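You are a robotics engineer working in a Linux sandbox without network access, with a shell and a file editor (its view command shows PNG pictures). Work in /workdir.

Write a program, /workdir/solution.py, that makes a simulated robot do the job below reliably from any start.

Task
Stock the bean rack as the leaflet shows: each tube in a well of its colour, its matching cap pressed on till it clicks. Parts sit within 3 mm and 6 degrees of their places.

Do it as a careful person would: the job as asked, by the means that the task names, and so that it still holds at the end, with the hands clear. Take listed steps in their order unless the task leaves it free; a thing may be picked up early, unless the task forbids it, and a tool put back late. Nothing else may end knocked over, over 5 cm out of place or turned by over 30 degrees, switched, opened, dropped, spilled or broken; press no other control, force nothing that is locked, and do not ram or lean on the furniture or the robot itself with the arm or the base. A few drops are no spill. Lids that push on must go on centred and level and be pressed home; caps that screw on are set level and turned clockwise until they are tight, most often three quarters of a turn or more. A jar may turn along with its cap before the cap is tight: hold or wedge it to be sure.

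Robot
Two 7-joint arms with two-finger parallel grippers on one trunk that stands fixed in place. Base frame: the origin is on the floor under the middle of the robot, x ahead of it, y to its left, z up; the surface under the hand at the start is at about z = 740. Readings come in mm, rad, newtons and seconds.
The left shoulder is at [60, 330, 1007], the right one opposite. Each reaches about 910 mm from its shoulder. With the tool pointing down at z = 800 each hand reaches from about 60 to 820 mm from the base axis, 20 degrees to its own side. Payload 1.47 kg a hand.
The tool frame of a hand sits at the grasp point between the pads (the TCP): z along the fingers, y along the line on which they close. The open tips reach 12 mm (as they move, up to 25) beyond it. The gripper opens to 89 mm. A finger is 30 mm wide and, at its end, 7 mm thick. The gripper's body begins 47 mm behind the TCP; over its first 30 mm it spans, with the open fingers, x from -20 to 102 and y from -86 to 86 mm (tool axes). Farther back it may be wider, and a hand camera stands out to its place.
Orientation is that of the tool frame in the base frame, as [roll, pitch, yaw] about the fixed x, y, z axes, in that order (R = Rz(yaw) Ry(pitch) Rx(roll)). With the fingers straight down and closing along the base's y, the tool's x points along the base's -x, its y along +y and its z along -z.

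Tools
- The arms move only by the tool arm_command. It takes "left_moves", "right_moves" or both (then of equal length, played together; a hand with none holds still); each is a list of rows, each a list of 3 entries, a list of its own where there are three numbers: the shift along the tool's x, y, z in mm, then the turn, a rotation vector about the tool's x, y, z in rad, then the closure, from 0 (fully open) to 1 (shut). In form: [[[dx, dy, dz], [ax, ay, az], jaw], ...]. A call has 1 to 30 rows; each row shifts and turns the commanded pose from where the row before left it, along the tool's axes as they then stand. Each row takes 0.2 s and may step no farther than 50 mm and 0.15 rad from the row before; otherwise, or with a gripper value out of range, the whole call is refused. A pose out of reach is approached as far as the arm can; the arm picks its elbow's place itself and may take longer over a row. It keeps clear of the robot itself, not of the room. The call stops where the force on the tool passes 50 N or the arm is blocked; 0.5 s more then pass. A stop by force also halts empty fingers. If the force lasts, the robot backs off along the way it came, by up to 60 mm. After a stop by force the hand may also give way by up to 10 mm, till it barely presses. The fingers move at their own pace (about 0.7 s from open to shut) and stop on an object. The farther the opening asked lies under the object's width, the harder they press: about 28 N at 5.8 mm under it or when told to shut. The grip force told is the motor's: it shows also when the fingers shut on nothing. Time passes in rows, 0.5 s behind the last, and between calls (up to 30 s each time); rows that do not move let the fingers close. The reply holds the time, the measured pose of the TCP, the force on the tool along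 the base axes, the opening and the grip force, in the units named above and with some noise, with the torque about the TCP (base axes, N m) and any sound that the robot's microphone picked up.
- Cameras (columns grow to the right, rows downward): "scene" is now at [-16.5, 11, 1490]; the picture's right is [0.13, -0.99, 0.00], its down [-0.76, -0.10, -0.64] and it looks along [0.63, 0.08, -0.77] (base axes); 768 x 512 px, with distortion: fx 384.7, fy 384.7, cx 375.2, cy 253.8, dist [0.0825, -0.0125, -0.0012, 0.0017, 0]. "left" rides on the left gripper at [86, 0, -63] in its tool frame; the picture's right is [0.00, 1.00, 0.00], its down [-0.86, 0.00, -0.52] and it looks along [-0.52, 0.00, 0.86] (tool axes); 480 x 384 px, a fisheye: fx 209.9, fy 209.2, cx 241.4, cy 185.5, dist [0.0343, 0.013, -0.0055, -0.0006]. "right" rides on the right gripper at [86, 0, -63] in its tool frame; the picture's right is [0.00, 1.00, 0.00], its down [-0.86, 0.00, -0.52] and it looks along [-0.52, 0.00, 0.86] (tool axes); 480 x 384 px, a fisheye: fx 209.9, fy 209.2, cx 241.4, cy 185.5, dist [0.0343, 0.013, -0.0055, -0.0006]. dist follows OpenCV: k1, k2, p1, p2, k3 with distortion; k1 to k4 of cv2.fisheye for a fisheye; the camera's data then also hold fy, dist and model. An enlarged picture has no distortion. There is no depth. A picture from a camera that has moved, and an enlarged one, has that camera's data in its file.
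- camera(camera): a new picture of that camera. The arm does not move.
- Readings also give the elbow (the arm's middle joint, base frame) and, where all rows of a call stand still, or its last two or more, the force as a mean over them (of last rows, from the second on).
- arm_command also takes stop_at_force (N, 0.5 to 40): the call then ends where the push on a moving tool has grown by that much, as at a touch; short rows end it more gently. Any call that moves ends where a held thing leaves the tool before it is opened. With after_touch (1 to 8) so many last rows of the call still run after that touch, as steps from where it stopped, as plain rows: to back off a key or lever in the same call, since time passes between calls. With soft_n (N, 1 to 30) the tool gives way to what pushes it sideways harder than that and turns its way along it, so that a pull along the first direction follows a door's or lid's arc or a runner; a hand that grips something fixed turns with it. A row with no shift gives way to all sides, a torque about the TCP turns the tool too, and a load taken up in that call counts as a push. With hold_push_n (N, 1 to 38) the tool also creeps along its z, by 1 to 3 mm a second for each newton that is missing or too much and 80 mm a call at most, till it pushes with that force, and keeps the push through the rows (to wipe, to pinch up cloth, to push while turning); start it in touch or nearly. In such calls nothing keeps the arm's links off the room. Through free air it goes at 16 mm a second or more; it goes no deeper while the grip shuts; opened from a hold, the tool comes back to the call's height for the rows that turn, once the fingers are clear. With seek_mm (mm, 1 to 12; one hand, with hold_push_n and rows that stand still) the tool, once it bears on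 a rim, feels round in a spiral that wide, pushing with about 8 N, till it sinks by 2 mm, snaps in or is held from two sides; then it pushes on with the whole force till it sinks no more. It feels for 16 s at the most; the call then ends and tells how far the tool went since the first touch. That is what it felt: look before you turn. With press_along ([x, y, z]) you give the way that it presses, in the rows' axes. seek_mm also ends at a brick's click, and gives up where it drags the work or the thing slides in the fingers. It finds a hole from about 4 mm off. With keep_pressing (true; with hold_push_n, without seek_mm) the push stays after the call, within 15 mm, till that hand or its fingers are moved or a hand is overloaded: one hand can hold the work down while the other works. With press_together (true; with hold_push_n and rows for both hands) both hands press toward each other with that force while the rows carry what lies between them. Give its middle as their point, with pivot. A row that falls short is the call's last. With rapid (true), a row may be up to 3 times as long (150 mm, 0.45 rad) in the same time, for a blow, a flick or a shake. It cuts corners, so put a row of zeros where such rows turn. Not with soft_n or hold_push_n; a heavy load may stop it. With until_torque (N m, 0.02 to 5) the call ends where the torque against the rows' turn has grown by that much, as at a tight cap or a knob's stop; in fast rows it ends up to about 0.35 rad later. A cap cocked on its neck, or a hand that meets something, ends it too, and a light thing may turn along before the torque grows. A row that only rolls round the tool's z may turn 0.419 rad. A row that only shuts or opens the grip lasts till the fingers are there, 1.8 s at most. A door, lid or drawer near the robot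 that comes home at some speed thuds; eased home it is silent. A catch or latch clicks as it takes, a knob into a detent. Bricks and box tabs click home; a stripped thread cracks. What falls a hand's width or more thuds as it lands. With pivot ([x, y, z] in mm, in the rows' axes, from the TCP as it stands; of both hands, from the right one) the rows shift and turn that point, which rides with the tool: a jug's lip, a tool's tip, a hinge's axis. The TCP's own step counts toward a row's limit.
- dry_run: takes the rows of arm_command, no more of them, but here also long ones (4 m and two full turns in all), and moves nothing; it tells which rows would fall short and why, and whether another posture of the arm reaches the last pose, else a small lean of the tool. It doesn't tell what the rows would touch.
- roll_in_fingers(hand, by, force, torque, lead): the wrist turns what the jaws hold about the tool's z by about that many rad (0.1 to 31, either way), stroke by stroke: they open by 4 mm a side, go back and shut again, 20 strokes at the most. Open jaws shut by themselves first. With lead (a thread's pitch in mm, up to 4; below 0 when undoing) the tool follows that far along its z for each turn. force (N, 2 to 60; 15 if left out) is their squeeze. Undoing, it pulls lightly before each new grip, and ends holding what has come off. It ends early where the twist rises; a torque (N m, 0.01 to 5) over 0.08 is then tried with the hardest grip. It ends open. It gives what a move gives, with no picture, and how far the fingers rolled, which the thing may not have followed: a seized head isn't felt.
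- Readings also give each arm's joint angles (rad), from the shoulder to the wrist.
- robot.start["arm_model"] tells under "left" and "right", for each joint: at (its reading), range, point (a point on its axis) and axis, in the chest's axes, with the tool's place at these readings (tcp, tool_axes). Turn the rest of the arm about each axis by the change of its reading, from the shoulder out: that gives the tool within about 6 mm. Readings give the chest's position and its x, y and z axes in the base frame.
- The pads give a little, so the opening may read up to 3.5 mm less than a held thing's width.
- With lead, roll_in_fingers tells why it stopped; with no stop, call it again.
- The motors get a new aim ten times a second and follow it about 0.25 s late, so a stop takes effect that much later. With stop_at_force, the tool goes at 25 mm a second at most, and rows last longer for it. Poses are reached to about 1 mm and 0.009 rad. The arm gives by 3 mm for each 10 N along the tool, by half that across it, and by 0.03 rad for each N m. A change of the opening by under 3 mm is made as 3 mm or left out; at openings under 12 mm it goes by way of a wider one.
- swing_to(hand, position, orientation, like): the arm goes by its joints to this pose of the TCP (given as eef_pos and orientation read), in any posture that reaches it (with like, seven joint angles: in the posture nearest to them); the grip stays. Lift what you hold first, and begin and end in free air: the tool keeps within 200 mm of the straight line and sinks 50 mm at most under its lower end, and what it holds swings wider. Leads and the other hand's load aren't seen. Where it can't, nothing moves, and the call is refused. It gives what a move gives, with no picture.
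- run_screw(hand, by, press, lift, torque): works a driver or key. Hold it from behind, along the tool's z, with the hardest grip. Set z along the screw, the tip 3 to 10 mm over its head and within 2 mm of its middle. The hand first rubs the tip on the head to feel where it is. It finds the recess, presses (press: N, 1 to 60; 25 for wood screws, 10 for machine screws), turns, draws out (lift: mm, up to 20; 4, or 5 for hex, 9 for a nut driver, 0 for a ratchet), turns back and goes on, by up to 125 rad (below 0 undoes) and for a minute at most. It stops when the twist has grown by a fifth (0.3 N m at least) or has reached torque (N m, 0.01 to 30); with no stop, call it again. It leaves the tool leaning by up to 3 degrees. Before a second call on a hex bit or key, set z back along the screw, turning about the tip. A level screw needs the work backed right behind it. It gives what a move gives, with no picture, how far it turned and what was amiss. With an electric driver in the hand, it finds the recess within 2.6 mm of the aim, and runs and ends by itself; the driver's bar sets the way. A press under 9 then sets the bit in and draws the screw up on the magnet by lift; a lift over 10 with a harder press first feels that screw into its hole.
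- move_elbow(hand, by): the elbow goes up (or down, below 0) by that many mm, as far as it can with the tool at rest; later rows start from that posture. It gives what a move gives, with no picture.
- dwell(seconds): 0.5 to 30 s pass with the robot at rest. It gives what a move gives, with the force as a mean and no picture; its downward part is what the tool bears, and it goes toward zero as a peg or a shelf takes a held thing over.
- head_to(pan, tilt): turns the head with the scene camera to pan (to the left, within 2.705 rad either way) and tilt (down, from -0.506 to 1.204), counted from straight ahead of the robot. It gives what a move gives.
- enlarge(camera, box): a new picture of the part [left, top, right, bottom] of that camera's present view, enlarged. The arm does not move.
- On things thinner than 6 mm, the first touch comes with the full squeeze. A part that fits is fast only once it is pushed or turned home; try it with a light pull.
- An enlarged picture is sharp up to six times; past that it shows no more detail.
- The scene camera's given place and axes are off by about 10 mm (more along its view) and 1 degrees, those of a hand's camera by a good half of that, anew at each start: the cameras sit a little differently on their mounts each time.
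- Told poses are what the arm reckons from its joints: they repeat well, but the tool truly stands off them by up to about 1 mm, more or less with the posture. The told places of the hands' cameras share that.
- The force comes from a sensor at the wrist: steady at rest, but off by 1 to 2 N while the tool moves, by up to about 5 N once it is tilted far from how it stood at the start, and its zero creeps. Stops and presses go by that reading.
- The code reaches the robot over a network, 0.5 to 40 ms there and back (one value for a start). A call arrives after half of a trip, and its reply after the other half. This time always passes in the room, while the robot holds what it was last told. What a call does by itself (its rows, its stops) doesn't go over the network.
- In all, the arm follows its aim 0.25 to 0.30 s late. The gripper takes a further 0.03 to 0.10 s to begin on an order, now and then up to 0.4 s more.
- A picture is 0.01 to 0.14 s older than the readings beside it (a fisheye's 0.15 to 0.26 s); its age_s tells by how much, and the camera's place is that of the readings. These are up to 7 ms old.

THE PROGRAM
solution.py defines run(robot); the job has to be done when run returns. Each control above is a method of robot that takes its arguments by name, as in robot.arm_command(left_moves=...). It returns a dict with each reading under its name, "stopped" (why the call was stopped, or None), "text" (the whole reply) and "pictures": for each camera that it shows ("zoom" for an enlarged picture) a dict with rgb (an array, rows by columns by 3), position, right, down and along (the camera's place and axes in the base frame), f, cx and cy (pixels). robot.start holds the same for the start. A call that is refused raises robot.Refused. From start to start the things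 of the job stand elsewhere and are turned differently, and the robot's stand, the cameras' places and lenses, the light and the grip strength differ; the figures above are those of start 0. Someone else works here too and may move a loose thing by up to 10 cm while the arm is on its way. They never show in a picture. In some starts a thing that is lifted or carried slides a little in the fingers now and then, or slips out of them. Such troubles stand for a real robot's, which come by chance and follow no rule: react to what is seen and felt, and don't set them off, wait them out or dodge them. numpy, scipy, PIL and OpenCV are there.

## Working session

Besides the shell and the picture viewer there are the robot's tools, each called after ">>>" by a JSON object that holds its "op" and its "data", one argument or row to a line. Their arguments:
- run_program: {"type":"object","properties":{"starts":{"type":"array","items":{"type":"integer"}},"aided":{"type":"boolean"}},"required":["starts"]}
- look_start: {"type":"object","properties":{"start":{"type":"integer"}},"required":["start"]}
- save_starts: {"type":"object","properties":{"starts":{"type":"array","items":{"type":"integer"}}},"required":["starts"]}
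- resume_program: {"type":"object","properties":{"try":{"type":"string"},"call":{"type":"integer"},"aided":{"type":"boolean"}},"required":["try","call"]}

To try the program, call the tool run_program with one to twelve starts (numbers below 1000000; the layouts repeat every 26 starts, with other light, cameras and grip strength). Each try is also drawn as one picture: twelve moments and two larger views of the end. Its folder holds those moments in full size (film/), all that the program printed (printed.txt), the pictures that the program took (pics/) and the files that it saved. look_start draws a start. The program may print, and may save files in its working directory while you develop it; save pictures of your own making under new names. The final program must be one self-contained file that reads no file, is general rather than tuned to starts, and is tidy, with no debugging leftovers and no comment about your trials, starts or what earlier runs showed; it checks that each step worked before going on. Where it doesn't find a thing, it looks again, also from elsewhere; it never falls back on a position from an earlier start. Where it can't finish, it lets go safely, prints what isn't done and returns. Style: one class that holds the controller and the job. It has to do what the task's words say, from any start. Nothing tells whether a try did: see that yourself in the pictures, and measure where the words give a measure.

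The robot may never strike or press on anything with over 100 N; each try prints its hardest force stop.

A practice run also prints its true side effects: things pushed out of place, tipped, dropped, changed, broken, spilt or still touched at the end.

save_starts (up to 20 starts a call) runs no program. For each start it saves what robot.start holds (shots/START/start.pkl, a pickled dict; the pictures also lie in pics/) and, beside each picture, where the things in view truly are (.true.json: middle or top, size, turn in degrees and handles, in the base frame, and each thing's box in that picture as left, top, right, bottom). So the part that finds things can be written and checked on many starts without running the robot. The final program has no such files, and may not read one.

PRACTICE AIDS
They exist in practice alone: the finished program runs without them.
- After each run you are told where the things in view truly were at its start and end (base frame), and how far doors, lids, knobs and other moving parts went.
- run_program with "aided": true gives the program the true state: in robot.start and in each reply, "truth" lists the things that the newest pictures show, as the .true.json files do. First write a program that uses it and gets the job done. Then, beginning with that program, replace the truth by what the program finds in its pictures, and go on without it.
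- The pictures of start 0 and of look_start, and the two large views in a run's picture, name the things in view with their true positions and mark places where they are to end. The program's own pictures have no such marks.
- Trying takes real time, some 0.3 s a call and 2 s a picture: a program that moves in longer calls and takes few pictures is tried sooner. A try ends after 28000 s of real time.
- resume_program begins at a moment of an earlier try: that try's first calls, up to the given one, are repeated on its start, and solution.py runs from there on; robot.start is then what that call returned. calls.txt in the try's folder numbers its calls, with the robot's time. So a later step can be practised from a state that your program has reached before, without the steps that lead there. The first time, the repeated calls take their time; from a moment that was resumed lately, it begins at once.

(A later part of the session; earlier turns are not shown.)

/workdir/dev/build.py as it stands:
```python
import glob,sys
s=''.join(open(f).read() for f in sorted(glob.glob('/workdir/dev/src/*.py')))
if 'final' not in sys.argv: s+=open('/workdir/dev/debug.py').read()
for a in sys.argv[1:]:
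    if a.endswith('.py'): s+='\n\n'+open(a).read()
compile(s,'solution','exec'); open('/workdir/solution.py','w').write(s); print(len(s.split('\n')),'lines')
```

```bash
cd /workdir/dev && python3 build.py final && wc -l src/* && cat src/00_head.py && cat src/50_arm.py
```

```text
1841 lines
   193 src/00_head.py
   202 src/10_camera.py
   199 src/20_scene.py
   300 src/30_parts.py
   385 src/40_plan.py
   127 src/50_arm.py
   434 src/60_job.py
  1840 total
"""Stock the bean rack as its leaflet shows.

The leaflet's order: the outer, then the inner tubes of the high row, their caps in the same order,
the tubes of the low row, their caps, the mister and last the funnel.

Lengths are in mm and poses in the base frame. A part is a body of revolution, placed by the middle
of its underside (base) and the unit vector towards its top (axis).
"""
from contextlib import suppress
from functools import reduce
from itertools import combinations, islice, pairwise, product
from types import SimpleNamespace as Record

import cv2
import numpy as np
from scipy.optimize import least_squares
from scipy.spatial.transform import Rotation

UP = np.array([0.0, 0.0, 1.0])
SIDE = {"left": 1, "right": -1}
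COLOURS = ("red", "green", "blue")

# The furniture and the rack. The rack's x runs along it, its y towards the high row.
TABLE_Z = 740.0
BOARD_SIZE, BOARD_HEIGHT = 216.0, 10.0
COLLAR_RADIUS, COLLAR_HEIGHT = 21.5, 10.0
WOOD_RGB = np.array([1.34, 1.0, 0.67])
WORK_AREA = np.array([[x, y, z] for x in (190, 970) for y in (-720, 760) for z in (TABLE_Z, TABLE_Z + 150)])
LEAFLET_AREA = np.array([[x, y, z] for x in (620, 1050) for y in (-480, 480) for z in (TABLE_Z, TABLE_Z + 340)])
LEAFLET_WIDTH, LEAFLET_LEAN = 423.0, np.radians(29.5)
RACK_HALF = np.array([138.0, 56.0])
HIGH_TIER, LOW_TIER, WELL_DEPTH = 46.0, 28.0, 18.0
WELLS = np.array([[54.0 * (i - 1.5), 28.0, HIGH_TIER] for i in range(4)]
                 + [[54.0 * (i - 2), -28.0, LOW_TIER] for i in range(5)])
RINGED_WELLS = (0, 1, 2, 3, 5, 6, 7)
RING_MIDDLES, RING_RADII = WELLS[list(RINGED_WELLS)], (17.0, 21.9)
RACK_LEEWAY, RACK_OPENING = (46.0, np.radians(28)), 72.0
STEPS = (("tube", (0, 3)), ("tube", (1, 2)), ("cap", (0, 3)), ("cap", (1, 2)),
         ("tube", (5, 6, 7)), ("cap", (5, 6, 7)), ("mister", (4,)), ("funnel", (8,)))
SEATS = [(kind, well) for kind, wells in STEPS for well in wells]
CAP_OVERLAP = 11.5
PRESS_GAP, PUSH_GAP, HARDEST_PRESS = 6.0, 7.0, 43.0
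TRIES = 6

# The parts. profile: its corners (height, radius); slope: that of its axis when it lies on its side;
# solid: cylinders (from, to, radius) that enclose it; grips: those that it is taken by; mark: the one that it is
# measured by; skin: cones (from, radius, to, radius, look, weight) that it is recognised by.
# A part without a colour also has rims (height, radius) that show as edges, and a wall's thickness.
SHAPES = {
    "tube": Record(
        height=98.0, profile=[(0, 15.3), (98, 15.3)], slope=0.0,
        solid=[(0, 98, 15.3)], grips=[(14, 98, 15.0)], mark=(47.9, 66.1, 15.2),
        skin=[(48, 15.3, 66, 15.3, "own", 1.0), (5, 11, 46, 11, "dark", 0.3),
              (68, 11, 80, 11, "dark", 0.3), (90, 9, 98, 9, "dark", -0.3)]),
    "cap": Record(
        height=17.0, profile=[(0, 18.0), (17, 18.0)], slope=0.0,
        solid=[(0, 17, 18.0)], grips=[(0, 17, 18.0)], mark=(0.0, 16.6, 17.6),
        skin=[(0, 17.6, 17, 17.6, "own", 1.0), (17, 17.6, 17, 0, "own", 1.0), (0, 0, 0, 17.6, "own", 1.0)]),
    "mister": Record(
        height=92.0, profile=[(0, 15.0), (57, 15.0), (65, 9.5), (80, 9.5), (81, 6.5), (92, 6.5)], slope=0.0,
        solid=[(0, 63, 15.2), (63, 80, 10.0), (80, 92, 6.5)],
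        grips=[(20, 57, 15.0), (66, 80, 9.5)], mark=(25.0, 47.0, 15.2),
        skin=[(25, 15.2, 47, 15.2, "label", 1.0), (0, 15, 25, 15, "amber", 0.7), (47, 15, 57, 15, "amber", 0.7),
              (57, 15, 65, 9.5, "amber", 0.7), (0, 0, 0, 15, "amber", 0.7), (66, 9.5, 80, 9.5, "black", 1.0),
              (81, 6.5, 92, 6.5, "black", 1.0), (80, 9.5, 92, 0, "black", 0.5)],
        rims=[(0.4, 14.8), (25, 15.2), (47, 15.2), (91.8, 6.3)], wall=16.0),
    "funnel": Record(
        height=46.0, profile=[(0, 15.0), (22, 15.0), (38, 25.0), (46, 25.0)], slope=0.263,
        solid=[(0, 24, 15.0), (24, 31, 20.0), (31, 46, 25.0)],
        grips=[(38, 46, 25.0), (1, 20, 15.0)], mark=(46.0, 46.0, 25.0),
        skin=[(46, 25, 46, 21, "mirror", 2.0), (46, 21, 46, 0, "grey", 0.3), (0, 15, 22, 15, "mirror", 0.8),
              (22, 15, 38, 25, "mirror", 0.8), (38, 25, 46, 25, "mirror", 0.8)],
        rims=[(46, 25.0), (46, 22.5), (0, 15.0), (0, 12.5)], wall=2.5),
}
TELLING_LOOKS = {**dict.fromkeys(COLOURS, ("tube", "cap")),
                 "label": ("mister",), "amber": ("mister",), "grey": ("funnel",)}

# The hand, in its tool frame.
CAMERA_AT = np.array([86.0, 0.0, -63.0])
CAMERA_AXES = np.array([[0.0, -0.857, -0.515], [1.0, 0.0, 0.0], [0.0, -0.515, 0.857]])
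CLEAR_SIGHT = np.array([-0.242, 0.0, 0.970])
FULL_OPENING = 88.8
FINGER_PLAY = 8.0
# Boxes (x, y and z from and to). A finger's are measured outward from its pad and from its tip.
FINGER_BOXES = [(-16, 16, 0, 7.3, -39.5, 0), (-8.5, 8.5, 7.3, 14.3, -46, -8.5), (-14.5, 14.5, 4, 17.5, -53, -39.5),
                (-10, 10, 17, 26, -60, -45), (-10, 10, 26, 35, -68, -53), (-7, 7, 35, 51, -80, -63)]
BODY_BOXES = [(-22, 30, -52, 52, -77, -47), (-37, 37, -52, 52, -150, -77), (-56, -33, -25, 25, -120, -83),
              (76, 107, -14, 14, -90, -57), (36, 80, -6, 6, -125, -80), (-50, 50, -50, 50, -185, -150),
              (-40, 40, -40, 40, -310, -185)]
LEANS = np.radians([0, *(sign * lean for lean in (10, 20, 32, 45, 55, 70, 90, 110, 124, 135) for sign in (1, -1))])
STEEPEST_TILT = np.radians(60)
FULL_STRETCH, WRIST_BEHIND, WRIST_ASIDE = 636.0, 250.0, 67.0
FINGERS_DOWN = np.diag([1.0, -1.0, -1.0])

# The left arm; the right one is its mirror image. Views are offsets of the hand's camera from what it looks at.
SHOULDER = np.array([60.0, 330.0, 1007.0])
PARKING = np.array([330.0, 520.0, 1030.0])
CRUISING_Z = TABLE_Z + 135
UP_AND_IN = np.array([0.0, -0.8, 0.0, 0.4, 0.0, 0.0, 0.0])
HEAD_TILT = 0.86
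CALIBRATION_VIEWS = ((-60, 130, 290, 1.2), (-140, 0, 210, 0.0), (-90, -110, 260, -1.2), (-60, 140, 340, 0.0))
SURVEY_VIEWS = ((-110, -220, 330), (-90, 240, 330))

# Heights of everything on the table are mapped in 1 mm cells, widened by each of these margins.
MAP_ORIGIN, MAP_SHAPE = np.array([100.0, -850.0]), (1020, 1700)
MARGINS = (1, 3, 6, 10, 22)
MARGIN_COSTS = np.array([np.inf, 4.0, 1.5, 0.5, 0.0])


def unit(vector):
    vector = np.asarray(vector, float)
    return vector / np.maximum(np.linalg.norm(vector, axis=-1, keepdims=True), 1e-9)


def turn(rotation_vector):
    return Rotation.from_rotvec(rotation_vector).as_matrix()


def angle_between(a, b):
    return np.arccos(np.clip(np.sum(unit(a) * unit(b), axis=-1), -1, 1))


def shortest_turn(a, b):
    """The rotation that takes direction a to direction b."""
    return turn(unit(np.cross(a, b)) * angle_between(a, b)[..., None])


def frame_along(axis):
    """Axes (columns) whose z is the given direction and whose y is level."""
    y = unit(np.cross(UP, axis) + [0.0, 1e-7, 0.0])
    return np.stack([np.cross(y, axis), y, axis], axis=-1)


def circle(count, start=0.0, span=2 * np.pi):
    """Unit vectors in the xy plane, spread evenly over an arc."""
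    angles = start + span * (np.arange(count) + 0.5) / count
    return np.column_stack([np.cos(angles), np.sin(angles), np.zeros(count)])


def box_points(boxes, spacing):
    """Points on the surfaces of boxes."""
    clouds = []
    for box in np.reshape(boxes, (-1, 3, 2)):
        ticks = [np.linspace(low, high, int(np.ceil((high - low) / spacing)) + 1) for low, high in box]
        grid = np.array(list(product(*ticks)))
        clouds.append(grid[np.any((grid == box[:, 0]) | (grid == box[:, 1]), axis=1)])
    return np.vstack(clouds)


def sample(image, pixels):
    """Bilinear values of an image at pixels of any shape (..., 2); NaN outside it."""
    flat = np.nan_to_num(pixels, nan=-9).reshape(-1, 2).clip(-9, 3e4).astype(np.float32)
    grid = np.pad(flat, ((0, -len(flat) % 1024), (0, 0))).reshape(-1, 1024, 2)
    values = cv2.remap(image, grid, None, cv2.INTER_LINEAR, borderValue=(np.nan,) * 4)
    return values.reshape(-1, *image.shape[2:])[:len(flat)].reshape(*pixels.shape[:-1], *image.shape[2:])


class BeanRackStocker:
    """Sees, plans and moves. A failed action raises RuntimeError, and its step is then tried afresh."""

    def __init__(self, robot):
        self.robot = robot
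        self.reading = dict(robot.start)
        self.random = np.random.default_rng(1)
        self.lenses = dict(robot.start["pictures"])
        self.mount = {camera: np.zeros(6) for camera in ("scene", *SIDE)}
        self.gains = {}
        self.jaw = {hand: 0.0 for hand in SIDE}
        self.clicks = 0
        self.held = {hand: None for hand in SIDE}
        self.parked = set()
        self.rack = None
        self.rack_home = None
        self.leaflet = None
        self.boards = []
        self.collars = []
        self.bare_table = None
        self.loose = []
        self.stocked = {}
        self.clicked = set()
        self.setbacks = 0

    def call(self, control, **arguments):
        reply = getattr(self.robot, control)(**arguments)
        self.reading.update(reply)
        self.clicks += any(line.startswith("heard") and ("snap" in line or "click" in line)
                           for line in reply["text"].splitlines())
        return reply

    def pose(self, hand):
        axes = Rotation.from_euler("xyz", self.reading[hand + "_orientation"]).as_matrix()
        return np.array(self.reading[hand + "_eef_pos"]), axes


    # ------------------------------------------------------------------ moving

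    def command(self, hand, rows, **options):
        """Play rows on one arm. Returns why they were cut short, or None."""
        self.parked.discard(hand)
        for first in range(0, len(rows), 30):
            reply = self.call("arm_command", **{hand + "_moves": rows[first:first + 30]}, **options)
            self.check_hold(hand)
            if reply["stopped"]:
                return reply["stopped"]
        return None

    def check_hold(self, hand):
        part = self.held[hand]
        if part and self.reading[hand + "_grip_width"] < 9:
            self.held[hand] = None
            raise RuntimeError(f"the {self.name(part)} slipped out of the fingers")

    def open_to(self, hand, opening):
        self.jaw[hand] = float(np.clip(1 - opening / FULL_OPENING, 0, 1))
        self.command(hand, [[[0, 0, 0], [0, 0, 0], self.jaw[hand]]])

    def glide(self, hand, shift, axes=None, step=45.0, **options):
        """Shift the tool along a straight line, turning it to the axes if any are given."""
        frame = self.pose(hand)[1]
        spin = np.zeros(3) if axes is None else Rotation.from_matrix(frame.T @ axes).as_rotvec()
        count = int(max(np.linalg.norm(shift) / step, np.linalg.norm(spin) / 0.14)) + 1
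        shifts = shift @ frame @ turn(np.outer(np.arange(count) / count, spin)) / count
        rows = [[row.tolist(), (spin / count).tolist(), self.jaw[hand]] for row in shifts]
        return self.command(hand, rows, **options)

    def steer(self, hand, target, axes, point=np.zeros(3), tolerance=0.5, **options):
        """Bring a point of the tool frame to the target. Returns why that was cut short, or None."""
        for attempt in range(5):
            position, frame = self.pose(hand)
            turning = Rotation.from_matrix(frame.T @ axes).magnitude() > 0.012
            shift = target - position - (axes if turning else frame) @ point
            if not turning and np.linalg.norm(shift * [1, 1, 0.5]) < tolerance:
                break
            if stopped := self.glide(hand, shift * (0.8 if attempt else 1), axes if turning else None, **options):
                return stopped
        return None

    def overhead(self, hand, position, axes):
        """A tool position raised to cruising height, or as far towards that as the arm reaches."""
        lowest = position[2] + np.min(self.load_points(hand) @ axes[2])
        positions = position + np.outer(np.linspace(max(CRUISING_Z - lowest, 0), 0, 8), UP)
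        reachable = np.isfinite(self.postures(hand, positions, np.tile(axes, (8, 1, 1)))[1])
        return positions[np.argmax(reachable)] if reachable.any() else position

    def rise(self, hand):
        """Lift the hand straight up, clear of everything near it."""
        position, axes = self.pose(hand)
        lift = max(self.lift_needed(self.terrain(), position + self.load_points(hand) @ axes.T), 0)
        target = self.overhead(hand, position + UP * min(lift, 200), axes)
        if target[2] > position[2] + 6:
            self.steer(hand, target, axes, tolerance=3, step=15)

    def free_ways(self, hand, start, end):
        """The joint angles to pass between two postures, for ways on which the hand meets nothing."""
        terrain, load = self.terrain(), self.load_points(hand)
        for detour, shares in product(np.linspace(0, 1, 60), ([0.5], [0.05, 0.95])):
            aside = detour * (UP_AND_IN + 0.25 * self.random.normal(size=7))
            vias = [start + share * (end - start) + aside for share in shares if detour]
            path = np.vstack([np.linspace(first, last, 20) for first, last in pairwise([start, *vias, end])])
            lifts = self.lift_needed(terrain, self.placed(load, *self.forward(hand, path)[:2]))
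            if lifts.max() <= max(8, lifts[0], lifts[-1]):
                yield vias

    def swing(self, hand, position, axes):
        """Swing through free air to a pose, by way of a higher one where something is in the way."""
        self.rise(hand)
        self.parked.discard(hand)
        end = self.postures(hand, position[None], axes[None])[0][0]
        for attempt in range(5):
            start = np.array(self.reading[hand + "_joint angles"])
            way = next(islice(self.free_ways(hand, start, end), 6 * attempt, None), None)
            if way is None:
                break
            stops = [(*(pose[0] for pose in self.forward(hand, via[None])[:2]), via) for via in way]
            with suppress(self.robot.Refused):
                for stop, frame, joints in stops + [(position, axes, end)]:
                    reply = self.call("swing_to", hand=hand, position=stop.tolist(), like=joints.tolist(),
                                      orientation=Rotation.from_matrix(frame).as_euler("xyz").tolist())
                    self.check_hold(hand)
                    if reply["stopped"]:
                        raise RuntimeError(reply["stopped"])
                return
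        raise RuntimeError("no free way for the arm")

    def park(self, hand):
        if hand not in self.parked:
            self.swing(hand, PARKING * [1, SIDE[hand], 1], turn(UP * 0.6 * SIDE[hand]) @ FINGERS_DOWN)
            self.parked.add(hand)

    def travel(self, hand, position, axes):
        """Go to a pose, or to cruising height over it, with the other hand out of the way."""
        self.park("left" if hand == "right" else "right")
        self.swing(hand, self.overhead(hand, position, axes), axes)

    def hidden(self, terrain, target, eyes):
        """For each eye, whether something stands between it and the target."""
        rays = target + unit(eyes - target)[:, None] * np.arange(30, 170, 5.0)[:, None]
        return np.any(rays[..., 2] < terrain[2][self.cells(rays)], axis=1)

    def look_from(self, hand, target, offset, yaw, radius, part=None):
        """A view of the target's surroundings, from a free place near this offset and yaw of the hand."""
        terrain, count = self.terrain(without=part), 200
        noise = self.random.normal(size=(count, 4)) * np.linspace(0, 1, count)[:, None]
        elsewhere = turn(UP * self.random.normal() * 0.2 * min(self.setbacks, 3))
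        eyes = target + np.linalg.norm(offset) * unit(elsewhere @ unit(offset) + 0.35 * noise[:, :3])
        axes = turn(np.outer(yaw + 0.6 * noise[:, 3], UP)) @ FINGERS_DOWN
        axes = shortest_turn(axes @ CLEAR_SIGHT, target - eyes) @ axes
        positions = eyes - axes @ CAMERA_AT
        points = self.placed(self.load_points(hand), positions, axes)
        costs = self.postures(hand, positions, axes)[1] + 2 * np.sum(noise ** 2, axis=1)
        costs += 8 * self.hidden(terrain, target, eyes) * (part is not None)
        costs[(self.lift_needed(terrain, points) > -10) | (points[..., 2].min(axis=1) < CRUISING_Z)] = np.inf
        if np.isinf(costs.min()):
            raise RuntimeError("no place to look from")
        self.travel(hand, positions[np.argmin(costs)], axes[np.argmin(costs)])
        return self.look(hand, np.vstack([target + circle(16) * radius, target + UP * 70]), (2, 2))

    def bearing(self, hand, point):
        """The direction from a hand's shoulder to a point, as an angle."""
        return np.arctan2(point[1] - SHOULDER[1] * SIDE[hand], point[0] - SHOULDER[0])
```

```bash
cd /workdir/dev && cat src/60_job.py
```

```text
    # ------------------------------------------------------------------ looking around

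    def get_ready(self):
        """Find the rack and the leaflet, and calibrate all three cameras on the rack's rings."""
        for hand in SIDE:
            self.park(hand)
        self.call("head_to", pan=0.1 * self.random.normal() * min(self.setbacks, 1), tilt=HEAD_TILT)
        self.lenses["scene"] = self.call("camera", camera="scene")["pictures"]["scene"]
        self.rack = self.leaflet = None
        self.find_rack(self.look("scene", WORK_AREA, (3, 2)))
        backdrop = self.look("scene", LEAFLET_AREA)
        self.find_leaflet(backdrop)
        middle = self.rack.origin + UP * LOW_TIER
        sightings = [self.rings_seen(self.look("scene", middle + circle(16) * 170))]
        for hand, side in SIDE.items():
            for x, y, z, yaw in CALIBRATION_VIEWS:
                view = self.look_from(hand, middle, [x, y * side, z], self.bearing(hand, middle) + yaw * side, 135)
                sightings.append(self.rings_seen(view))
        self.calibrate(list(filter(None, sightings)))
        self.rack_home = Record(origin=self.rack.origin, along=self.rack.axes[:, 0])
        self.find_leaflet(backdrop)

    def overview(self):
        """See the whole table with the scene camera: where the rack stands and where the table is bare."""
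        for hand in SIDE:
            self.park(hand)
        view = self.look("scene", WORK_AREA, (3, 2))
        try:
            self.follow_rack(view, 0.5)
        except RuntimeError:
            self.find_rack(view)
        self.map_bare_table(self.look("scene", WORK_AREA * [0.6, 1, 1]))
        return view

    def survey(self):
        """Look over the table with empty hands, each half with the scene camera and twice with its hand's."""
        overview = self.overview()
        if any(self.held.values()):
            self.empty_hands()
            overview = self.overview()
        halves = {hand: [] for hand in SIDE}
        for hand, side in SIDE.items():
            middle = self.rack.origin + [20, 290 * side, 30]
            for offset in np.array(SURVEY_VIEWS) * [1, side, 1]:
                yaw = 0.7 * self.bearing(hand, middle + offset)
                halves[hand].append(self.look_from(hand, middle, offset, yaw, 300))
        self.map_boards([overview, *halves["left"], *halves["right"]])
        for hand in SIDE:
            self.find_parts([overview, *halves.pop(hand)])
        self.seek_missing(overview)
        for cap in self.loose:
            if cap.kind == "cap" and abs(cap.axis[2]) > 0.99:
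                self.collars = [collar for collar in self.collars if np.linalg.norm(collar - cap.base[:2]) > 34]

    def missing_seat(self):
        """The seat of a part that is neither stocked, held nor known to lie about, or None."""
        known = [self.name(part) for part in filter(None, [*self.loose, *self.stocked.values(), *self.held.values()])]
        for kind, well in SEATS:
            seat = Record(kind=kind, colour=self.rack.colours.get(well))
            if self.name(seat) not in known:
                return seat
            known.remove(self.name(seat))
        return None

    def seek_missing(self, overview):
        """Look closely where the overview shows the look of a missing part, and then round the rack."""
        visited = []
        while (seat := self.missing_seat()) and len(visited) < 4:
            look = seat.colour or {"mister": "amber", "funnel": "grey"}[seat.kind]
            explained = self.covered(overview, [self.hull_points(part, 3) for part in self.loose])
            blobs = self.blobs(overview, (self.free_cue(overview, look) > 0) & ~explained)
            behind = self.on_rack(circle(6) * (RACK_HALF[0], RACK_HALF[1] + 40, 0) + UP * 20)
            beside = self.rack.origin + self.random.normal(size=(2, 3)) * [90, 250, 0] + UP * 20
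            spots = [*self.at_height(overview, blobs, TABLE_Z + 20), *self.random.permutation([*behind, *beside])]
            spots = [spot for spot in spots if all(np.linalg.norm(spot - other) > 70 for other in visited)]
            spot = next(filter(self.over_table, spots), behind[0])
            visited.append(spot)
            self.find_parts([overview, *self.look_closely("left" if spot[1] > 0 else "right", spot)])

    def look_closely(self, hand, target, part=None):
        """Two near views of a place, from either side of the way to the hand's shoulder."""
        yaw = self.bearing(hand, target)
        offsets = [turn(UP * (yaw + side)) @ [-150, 0, 235] for side in (-1, 1)]
        return [self.look_from(hand, target, offset, yaw, 125, part) for offset in offsets]

    def look_at_well(self, hand, well, points):
        """A view of the points and of the rings round a well, from where the hand is."""
        return self.look(hand, np.vstack([points, self.on_rack(WELLS[well] + circle(12) * 85)]), (2, 2))

    def inspect(self, hand, part):
        """Measure a loose part and its neighbours from near by."""
        place = self.mark_middle(part)
        self.find_parts(self.look_closely(hand, place, part))
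        for other in self.loose:
            if self.name(other) == self.name(part) and np.linalg.norm(self.mark_middle(other) - place) < 25:
                return other
        raise RuntimeError(f"the {self.name(part)} is no longer where it was")

    def measure_held(self, hand, view):
        """Measure how the part sits in the fingers. Returns whether it has slid."""
        (position, axes), expected = self.pose(hand), self.held_part(hand)
        snug, loose = [2, 0.6, 2, 0.004, 0.012, 0.004], [8, 0.6, 8, 0.004, 0.2, 0.004]
        part = self.measure(expected, [view], snug, (3, 2, 1), axes)
        if part.shares[0] < 0.62 or np.linalg.norm(part.base - expected.base) > 2.2:
            views = [view, self.look("scene", self.hull_points(expected, 40))]
            pads, guesses = position + 10 * axes[:, 2], [self.measure(expected, views, snug, (3, 2, 1.5), axes)]
            for angle, sag in product(np.radians([0, -15, 15, -35, 35]), (0, 10)):
                twist = turn(axes[:, 1] * angle)
                guess = self.posed(expected, pads + twist @ (expected.base - pads) - UP * sag, twist @ expected.axis)
                guesses.append(self.measure(guess, views, loose, (9, 6, 4, 2, 1.5), axes))
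            merits = [guess.shares @ [1, 0.5] - 0.7 * angle_between(guess.axis, expected.axis) for guess in guesses]
            best = guesses[np.argmax(merits) * (max(merits) > merits[0] + 0.08)]
            part = part if best is guesses[0] or best.shares[0] < 0.55 else best
        if part.shares[0] < 0.4:
            return False
        width = self.held[hand].width
        self.held[hand] = self.within(part, position, axes)
        self.held[hand].width = width
        return np.linalg.norm(part.base - expected.base) > 3.5 or angle_between(part.axis, expected.axis) > 0.03

    def seen_at(self, seat, views):
        """The part as the views show it upright in its seat, or None if it is not there."""
        part = self.measure(seat, views, [2, 2, 1, 0.004, 0.004, 0.004], (4, 3, 2, 1.5))
        return part if part.shares.max() > 0.4 and np.linalg.norm(part.base - seat.base) < 4 else None

    # ------------------------------------------------------------------ handling

    def choose(self, seat):
        """Plan the next move towards filling a seat: of a part that belongs there, or of one that blocks it."""
        def awkwardness(part):
            cost = min(self.taking_cost(part, self.terrain(without=part)), 9)
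            return cost + part.base[0] / 100 - 3 * part.axis[2] + 1.5 * self.setbacks * self.random.random()

        parts = sorted((part for part in self.loose if self.name(part) == self.name(seat)), key=awkwardness)
        if not parts:
            raise RuntimeError(f"no {self.name(seat)} in view")
        gaps = [min(self.distance_to(other, self.hull_points(part)).min() for part in parts) for other in self.loose]
        blockers = [self.loose[index] for index in np.argsort(gaps)[len(parts):] if gaps[index] < 70]
        for part, goal in [(part, seat) for part in parts] + [(part, None) for part in blockers]:
            if plan := self.plan_push(part) or self.plan_move(part, goal):
                part = self.inspect(plan.hand, part)
                if plan := self.plan_push(part) or self.plan_move(part, goal):
                    return plan
                break
        raise RuntimeError(f"no room to take a {self.name(seat)}")

    def sight(self, hand, part, terrain):
        """A loose part as the hand's camera sees it from where it is, or as expected if it is hidden there."""
        view = self.look(hand, self.hull_points(part, 15))
        seen = self.measure(part, [view], [1.5, 1.5, 0.3, 0.002, 0.002, 0.01], (4, 3, 2, 1.5))
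        edges = np.vstack([piece[0] for piece in self.outline(part, part.base, part.axis, self.eye(view))])
        missing = seen.shares[0] < 0.25 * self.in_plain_sight(view, edges).mean() - 0.05 * (1 + self.setbacks)
        if missing and not self.hidden(terrain, self.mark_middle(part), self.eye(view)[None])[0]:
            raise RuntimeError(f"the {self.name(part)} is no longer where it was")
        return seen if seen.shares[0] > 0.45 else part

    def lower(self, hand, position, axes):
        """Go down gently to a pose. Returns whether nothing was in the way."""
        if self.steer(hand, position, axes, tolerance=0.8, step=3, stop_at_force=4):
            self.glide(hand, UP * 1.2)
        return self.pose(hand)[0][2] < position[2] + 3.7

    def take(self, plan):
        """Go down to a part, looking at it twice on the way, grip it and lift it."""
        hand, seen, terrain = plan.hand, plan.part, self.terrain(without=plan.part)
        self.travel(hand, plan.position + UP * plan.lift, plan.axes)
        self.open_to(hand, plan.grasp.width + FINGER_PLAY)
        for height in (22, 0):
            seen = self.sight(hand, seen, terrain)
            position = plan.position + self.mark_middle(seen) - self.mark_middle(plan.part)
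            if height:
                self.steer(hand, position + UP * (plan.lift - 15), plan.axes, tolerance=1)
            if not self.lower(hand, position + UP * height, plan.axes):
                raise RuntimeError(f"the fingers met something on their way to the {self.name(seen)}")
        self.open_to(hand, 0)
        if abs(self.reading[hand + "_grip_width"] - plan.grasp.width) > 3.5:
            self.open_to(hand, plan.grasp.width + FINGER_PLAY)
            raise RuntimeError(f"the fingers did not close on the {self.name(seen)}")
        held = self.within(seen, *self.pose(hand))
        self.held[hand] = self.posed(held, held.base * [1, 0, 1], held.axis * [1, 0, 1])
        self.held[hand].width = plan.grasp.width
        self.loose = [other for other in self.loose if other is not plan.part]
        self.rise(hand)

    def push(self, plan):
        """Slide a lying part along the table with the shut fingers."""
        hand = plan.hand
        self.travel(hand, plan.position + UP * 60, plan.axes)
        self.open_to(hand, 0)
        self.steer(hand, plan.position + UP * 60, plan.axes, tolerance=1)
        if not self.lower(hand, plan.position, plan.axes):
            raise RuntimeError(f"the fingers met something on their way to the {self.name(plan.part)}")
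        blocked = self.glide(hand, plan.shift, step=2, stop_at_force=6)
        self.glide(hand, -unit(plan.shift) * PUSH_GAP, step=4)
        self.loose = [plan.goal if other is plan.part else other for other in self.loose]
        plan.goal.support = 0.5
        self.rise(hand)
        if blocked:
            raise RuntimeError(f"the {self.name(plan.part)} does not slide")

    def carry(self, hand, goal):
        """Bring the held part over its goal, allowing for any slide in the fingers. Returns how to put it."""
        for _ in range(3):
            put = self.plan_putting(hand, goal)
            if not put:
                break
            self.travel(hand, put.position + UP * put.lift, put.axes)
            if not self.measure_held(hand, self.look(hand, self.hull_points(self.held_part(hand), 12))):
                return put
        raise RuntimeError(f"the {self.name(goal)} cannot be put down as it is held")

    def let_go(self, hand):
        opening = self.reading[hand + "_grip_width"] + FINGER_PLAY
        self.held[hand] = None
        self.open_to(hand, opening)

    def set_down(self, hand, goal):
        axes = self.carry(hand, goal).axes
        point = self.held[hand].base
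        touched = (self.steer(hand, goal.base + UP * 14, axes, point, tolerance=2, step=5, stop_at_force=4)
                   or self.glide(hand, -UP * 36, step=1.5, stop_at_force=3))
        if not touched or self.held_part(hand).base[2] > goal.base[2] + 25:
            raise RuntimeError("the table is not where it should be under the part")
        self.let_go(hand)
        self.loose.append(goal)
        goal.support = 0.5
        self.rise(hand)

    def empty_hands(self):
        """Put what the hands hold on the bare table: standing, lying, or at a pinch as it hangs."""
        for hand in SIDE:
            if held := self.held[hand]:
                spots = self.table_spots(held)
                spots.append(self.laid(held, spots[0].base, FINGERS_DOWN @ held.axis))
                self.set_down(hand, next((spot for spot in spots if self.plan_putting(hand, spot)), spots[-1]))

    def draw_rack_near(self):
        """Slide the empty rack towards the robot if its last wells could not be filled where it stands."""
        for _ in range(3):
            for shift, angle in self.rack_moves():
                if not shift.any():
                    return
                if plan := self.plan_draw(shift, angle):
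                    break
            else:
                return
            hand, (start, end), (axes, end_axes) = plan.hand, plan.positions, plan.axes
            self.travel(hand, start + UP * 60, axes)
            self.open_to(hand, RACK_OPENING)
            self.follow_rack(self.look(hand, self.rack_corners()))
            if not self.lower(hand, start, axes):
                raise RuntimeError("the fingers met something on their way to the rack")
            self.open_to(hand, 0)
            self.glide(hand, end - start, end_axes, step=1.5, stop_at_force=25)
            self.open_to(hand, RACK_OPENING)
            self.glide(hand, UP * 50, step=10)
            self.survey()

    def aim(self, hand, kind, well):
        """The seat as the hand's camera sees it beside the part that is held over it; None if the part has slid."""
        view = self.look_at_well(hand, well, self.hull_points(self.held_part(hand), 5))
        if self.measure_held(hand, view):
            return None
        height = self.follow_rack(view)
        seat = self.seat(kind, well)
        seat.base[2] += height
        if kind == "cap":
            foot = seat.base - UP * (SHAPES["tube"].height - CAP_OVERLAP)
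            tube = Record(kind="tube", colour=seat.colour, base=foot, axis=UP)
            seat.base += self.measure(tube, [view], [0.7, 0.7, 0.2, 1e-4, 1e-4, 1e-4], (2, 1.5, 1)).base - tube.base
        return seat

    def feel_in(self, hand, seat, put):
        """Tap the held part lightly at the likeliest places of the opening till it goes in."""
        depth = CAP_OVERLAP if seat.kind == "cap" else WELL_DEPTH
        offsets = np.array([[x, y, 0] for x, y in product(np.arange(-4, 4.1, 0.25), repeat=2)])

        def chance(places):
            return 0.95 / (1 + np.exp((np.linalg.norm(offsets[:, :2] - places[..., None, :2], axis=-1) - 0.85) / 0.15))

        belief, chances, drift = (1 + np.sum(offsets ** 2, axis=1) / 3) ** -2.5, chance(offsets), np.zeros(3)
        for force in (2.5, 3.5, *[4.5] * 8):
            above = seat.base + offsets[np.argmax(chances @ belief)] + UP * (depth + 3.5)
            self.steer(hand, above - drift, put.axes, self.held[hand].base, tolerance=0.35, step=3)
            start = self.held_part(hand).base
            self.glide(hand, -UP * 9, step=0.7, stop_at_force=force)
            reached = self.held_part(hand).base
            if reached[2] < seat.base[2] + depth - 3.5:
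                self.glide(hand, UP * (seat.base[2] + put.short - 1 - reached[2]), step=1.5, stop_at_force=4)
                return True
            belief = belief * (1 - chance(reached - seat.base))
            drift = 0.5 * drift + 0.5 * (reached - start) * [1, 1, 0]
            self.glide(hand, UP * 4)
        return False

    def put_in(self, hand, kind, well):
        """Put the held part in its seat and see that it sits there."""
        for _ in range(4):
            put = self.carry(hand, self.seat(kind, well))
            self.follow_rack(self.look(hand, self.on_rack(WELLS[well] + circle(12) * 130)))
            above = self.seat(kind, well).base + UP * (WELL_DEPTH + 18)
            if self.steer(hand, above, put.axes, self.held[hand].base, tolerance=1, step=5, stop_at_force=4):
                raise RuntimeError(f"something is in the way of well {well}")
            if (seat := self.aim(hand, kind, well)) and self.feel_in(hand, seat, put):
                break
        else:
            raise RuntimeError(f"the {kind} does not go in at well {well}")
        self.let_go(hand)
        self.stocked[kind, well] = self.within(self.seat(kind, well), self.rack.origin, self.rack.axes)
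        self.clicked.discard(well)
        self.rise(hand)
        self.confirm(hand, kind, well)

    def confirm(self, hand, kind, well, near=True):
        """See that a part sits in its seat: from where the hand is, if that is near, or from two other places."""
        seat, part = self.seat(kind, well), None
        if near:
            view = self.look_at_well(hand, well, self.hull_points(seat, 10))
            self.follow_rack(view)
            part = self.seen_at(self.seat(kind, well), [view])
        part = part or self.seen_at(self.seat(kind, well), self.look_closely(hand, self.mark_middle(seat)))
        if not part:
            del self.stocked[kind, well]
            raise RuntimeError(f"the {self.name(seat)} is not in its seat")
        self.stocked[kind, well].base[:2] = self.within(part, self.rack.origin, self.rack.axes).base[:2]

    def press(self, well):
        """Press a cap home with the shut fingers' tips, harder and harder till it clicks."""
        cap = self.seat("cap", well)
        plan = self.plan_press(cap)
        hand = plan.hand
        self.travel(hand, plan.position + UP * plan.lift, plan.axes)
        self.open_to(hand, 0)
        seen = self.seen_at(cap, [self.look(hand, self.hull_points(cap, 15))])
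        if not seen:
            self.confirm(hand, "cap", well)
            self.travel(hand, plan.position + UP * plan.lift, plan.axes)
        position = plan.position + ((seen or self.seat("cap", well)).base - cap.base) * [1, 1, 0]
        self.steer(hand, position, plan.axes, step=15)
        at_rest = self.call("dwell", seconds=0.5)[hand + "_ft_force"][2]
        self.glide(hand, -UP * (PRESS_GAP + 3), step=1.5)
        shifts = []
        for _ in range(20):
            push = self.reading[hand + "_ft_force"][2] - at_rest
            if self.clicks or push > HARDEST_PRESS - 1.5:
                break
            shifts.append((position - self.pose(hand)[0]) * [0.9, 0.9, 0] - UP * min(3.5, 0.3 * (HARDEST_PRESS - push)))
            if self.glide(hand, shifts[-1]):
                break
        self.glide(hand, UP * 2 - sum(shifts, np.zeros(3)), step=6)
        self.rise(hand)
        if not self.clicks:
            raise RuntimeError(f"the {self.name(cap)} did not click")
        self.clicks = 0
        self.clicked.add(well)

    # ------------------------------------------------------------------ the job

    def done(self, kind, well):
        return (kind, well) in self.stocked and (kind != "cap" or well in self.clicked)

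    def stock(self, kind, well):
        """Bring a part to its seat, by way of the table where that takes a new grip, and press a cap home."""
        for _ in range(8):
            seat = self.seat(kind, well)
            for part in self.loose:
                seated = np.linalg.norm(part.base - seat.base) < 5 and part.axis[2] > 0.995
                if seated and self.name(part) == self.name(seat):
                    self.stocked[kind, well] = self.within(seat, self.rack.origin, self.rack.axes)
                    self.loose = [other for other in self.loose if other is not part]
            if (kind, well) in self.stocked:
                break
            plan = self.choose(seat)
            if not plan.grasp:
                self.push(plan)
                continue
            self.take(plan)
            self.clicks = 0
            if plan.goal is seat:
                self.put_in(plan.hand, kind, well)
            else:
                self.set_down(plan.hand, plan.goal)
        if kind == "cap" and (kind, well) in self.stocked and well not in self.clicked:
            self.press(well)
        if not self.done(kind, well):
            raise RuntimeError(f"no way to bring a {kind} to well {well}")

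    def review(self):
        """See that the topmost part of every well is still in its seat."""
        for hand in SIDE:
            self.park(hand)
        views = [self.look("scene", self.rack.origin + UP * 60 + circle(16) * 190, (2, 2))]
        self.follow_rack(views[0])
        for kind, well in list(self.stocked):
            seat = self.seat(kind, well)
            if kind != "tube" and not self.seen_at(seat, views):
                with suppress(RuntimeError):
                    self.confirm("left" if seat.base[1] > 0 else "right", kind, well, near=False)

    def withdraw(self):
        self.empty_hands()
        for hand in SIDE:
            self.park(hand)

    def persist(self, action, *arguments, look_again=True):
        """Try an action till it works, looking over the table anew after each setback."""
        for self.setbacks in range(TRIES):
            try:
                if self.setbacks and look_again:
                    self.survey()
                action(*arguments)
                return True
            except (RuntimeError, ValueError, cv2.error, self.robot.Refused) as trouble:
                print("Setback:", trouble)
        return False

    def run(self):
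        if self.persist(self.get_ready, look_again=False) and self.persist(self.survey, look_again=False):
            self.persist(self.draw_rack_near)
            for _ in range(2):
                for kind, well in SEATS:
                    if not self.done(kind, well) and (kind != "cap" or self.done("tube", well)):
                        self.persist(self.stock, kind, well)
                self.persist(self.review)
                if all(self.done(*seat) for seat in SEATS):
                    break
        self.persist(self.withdraw, look_again=False)
        undone = [f"{kind} at well {well}" for kind, well in SEATS if not self.done(kind, well)]
        print("Not done: " + ", ".join(undone) if undone else "The rack is stocked.")


def run(robot):
    BeanRackStocker(robot).run()
```

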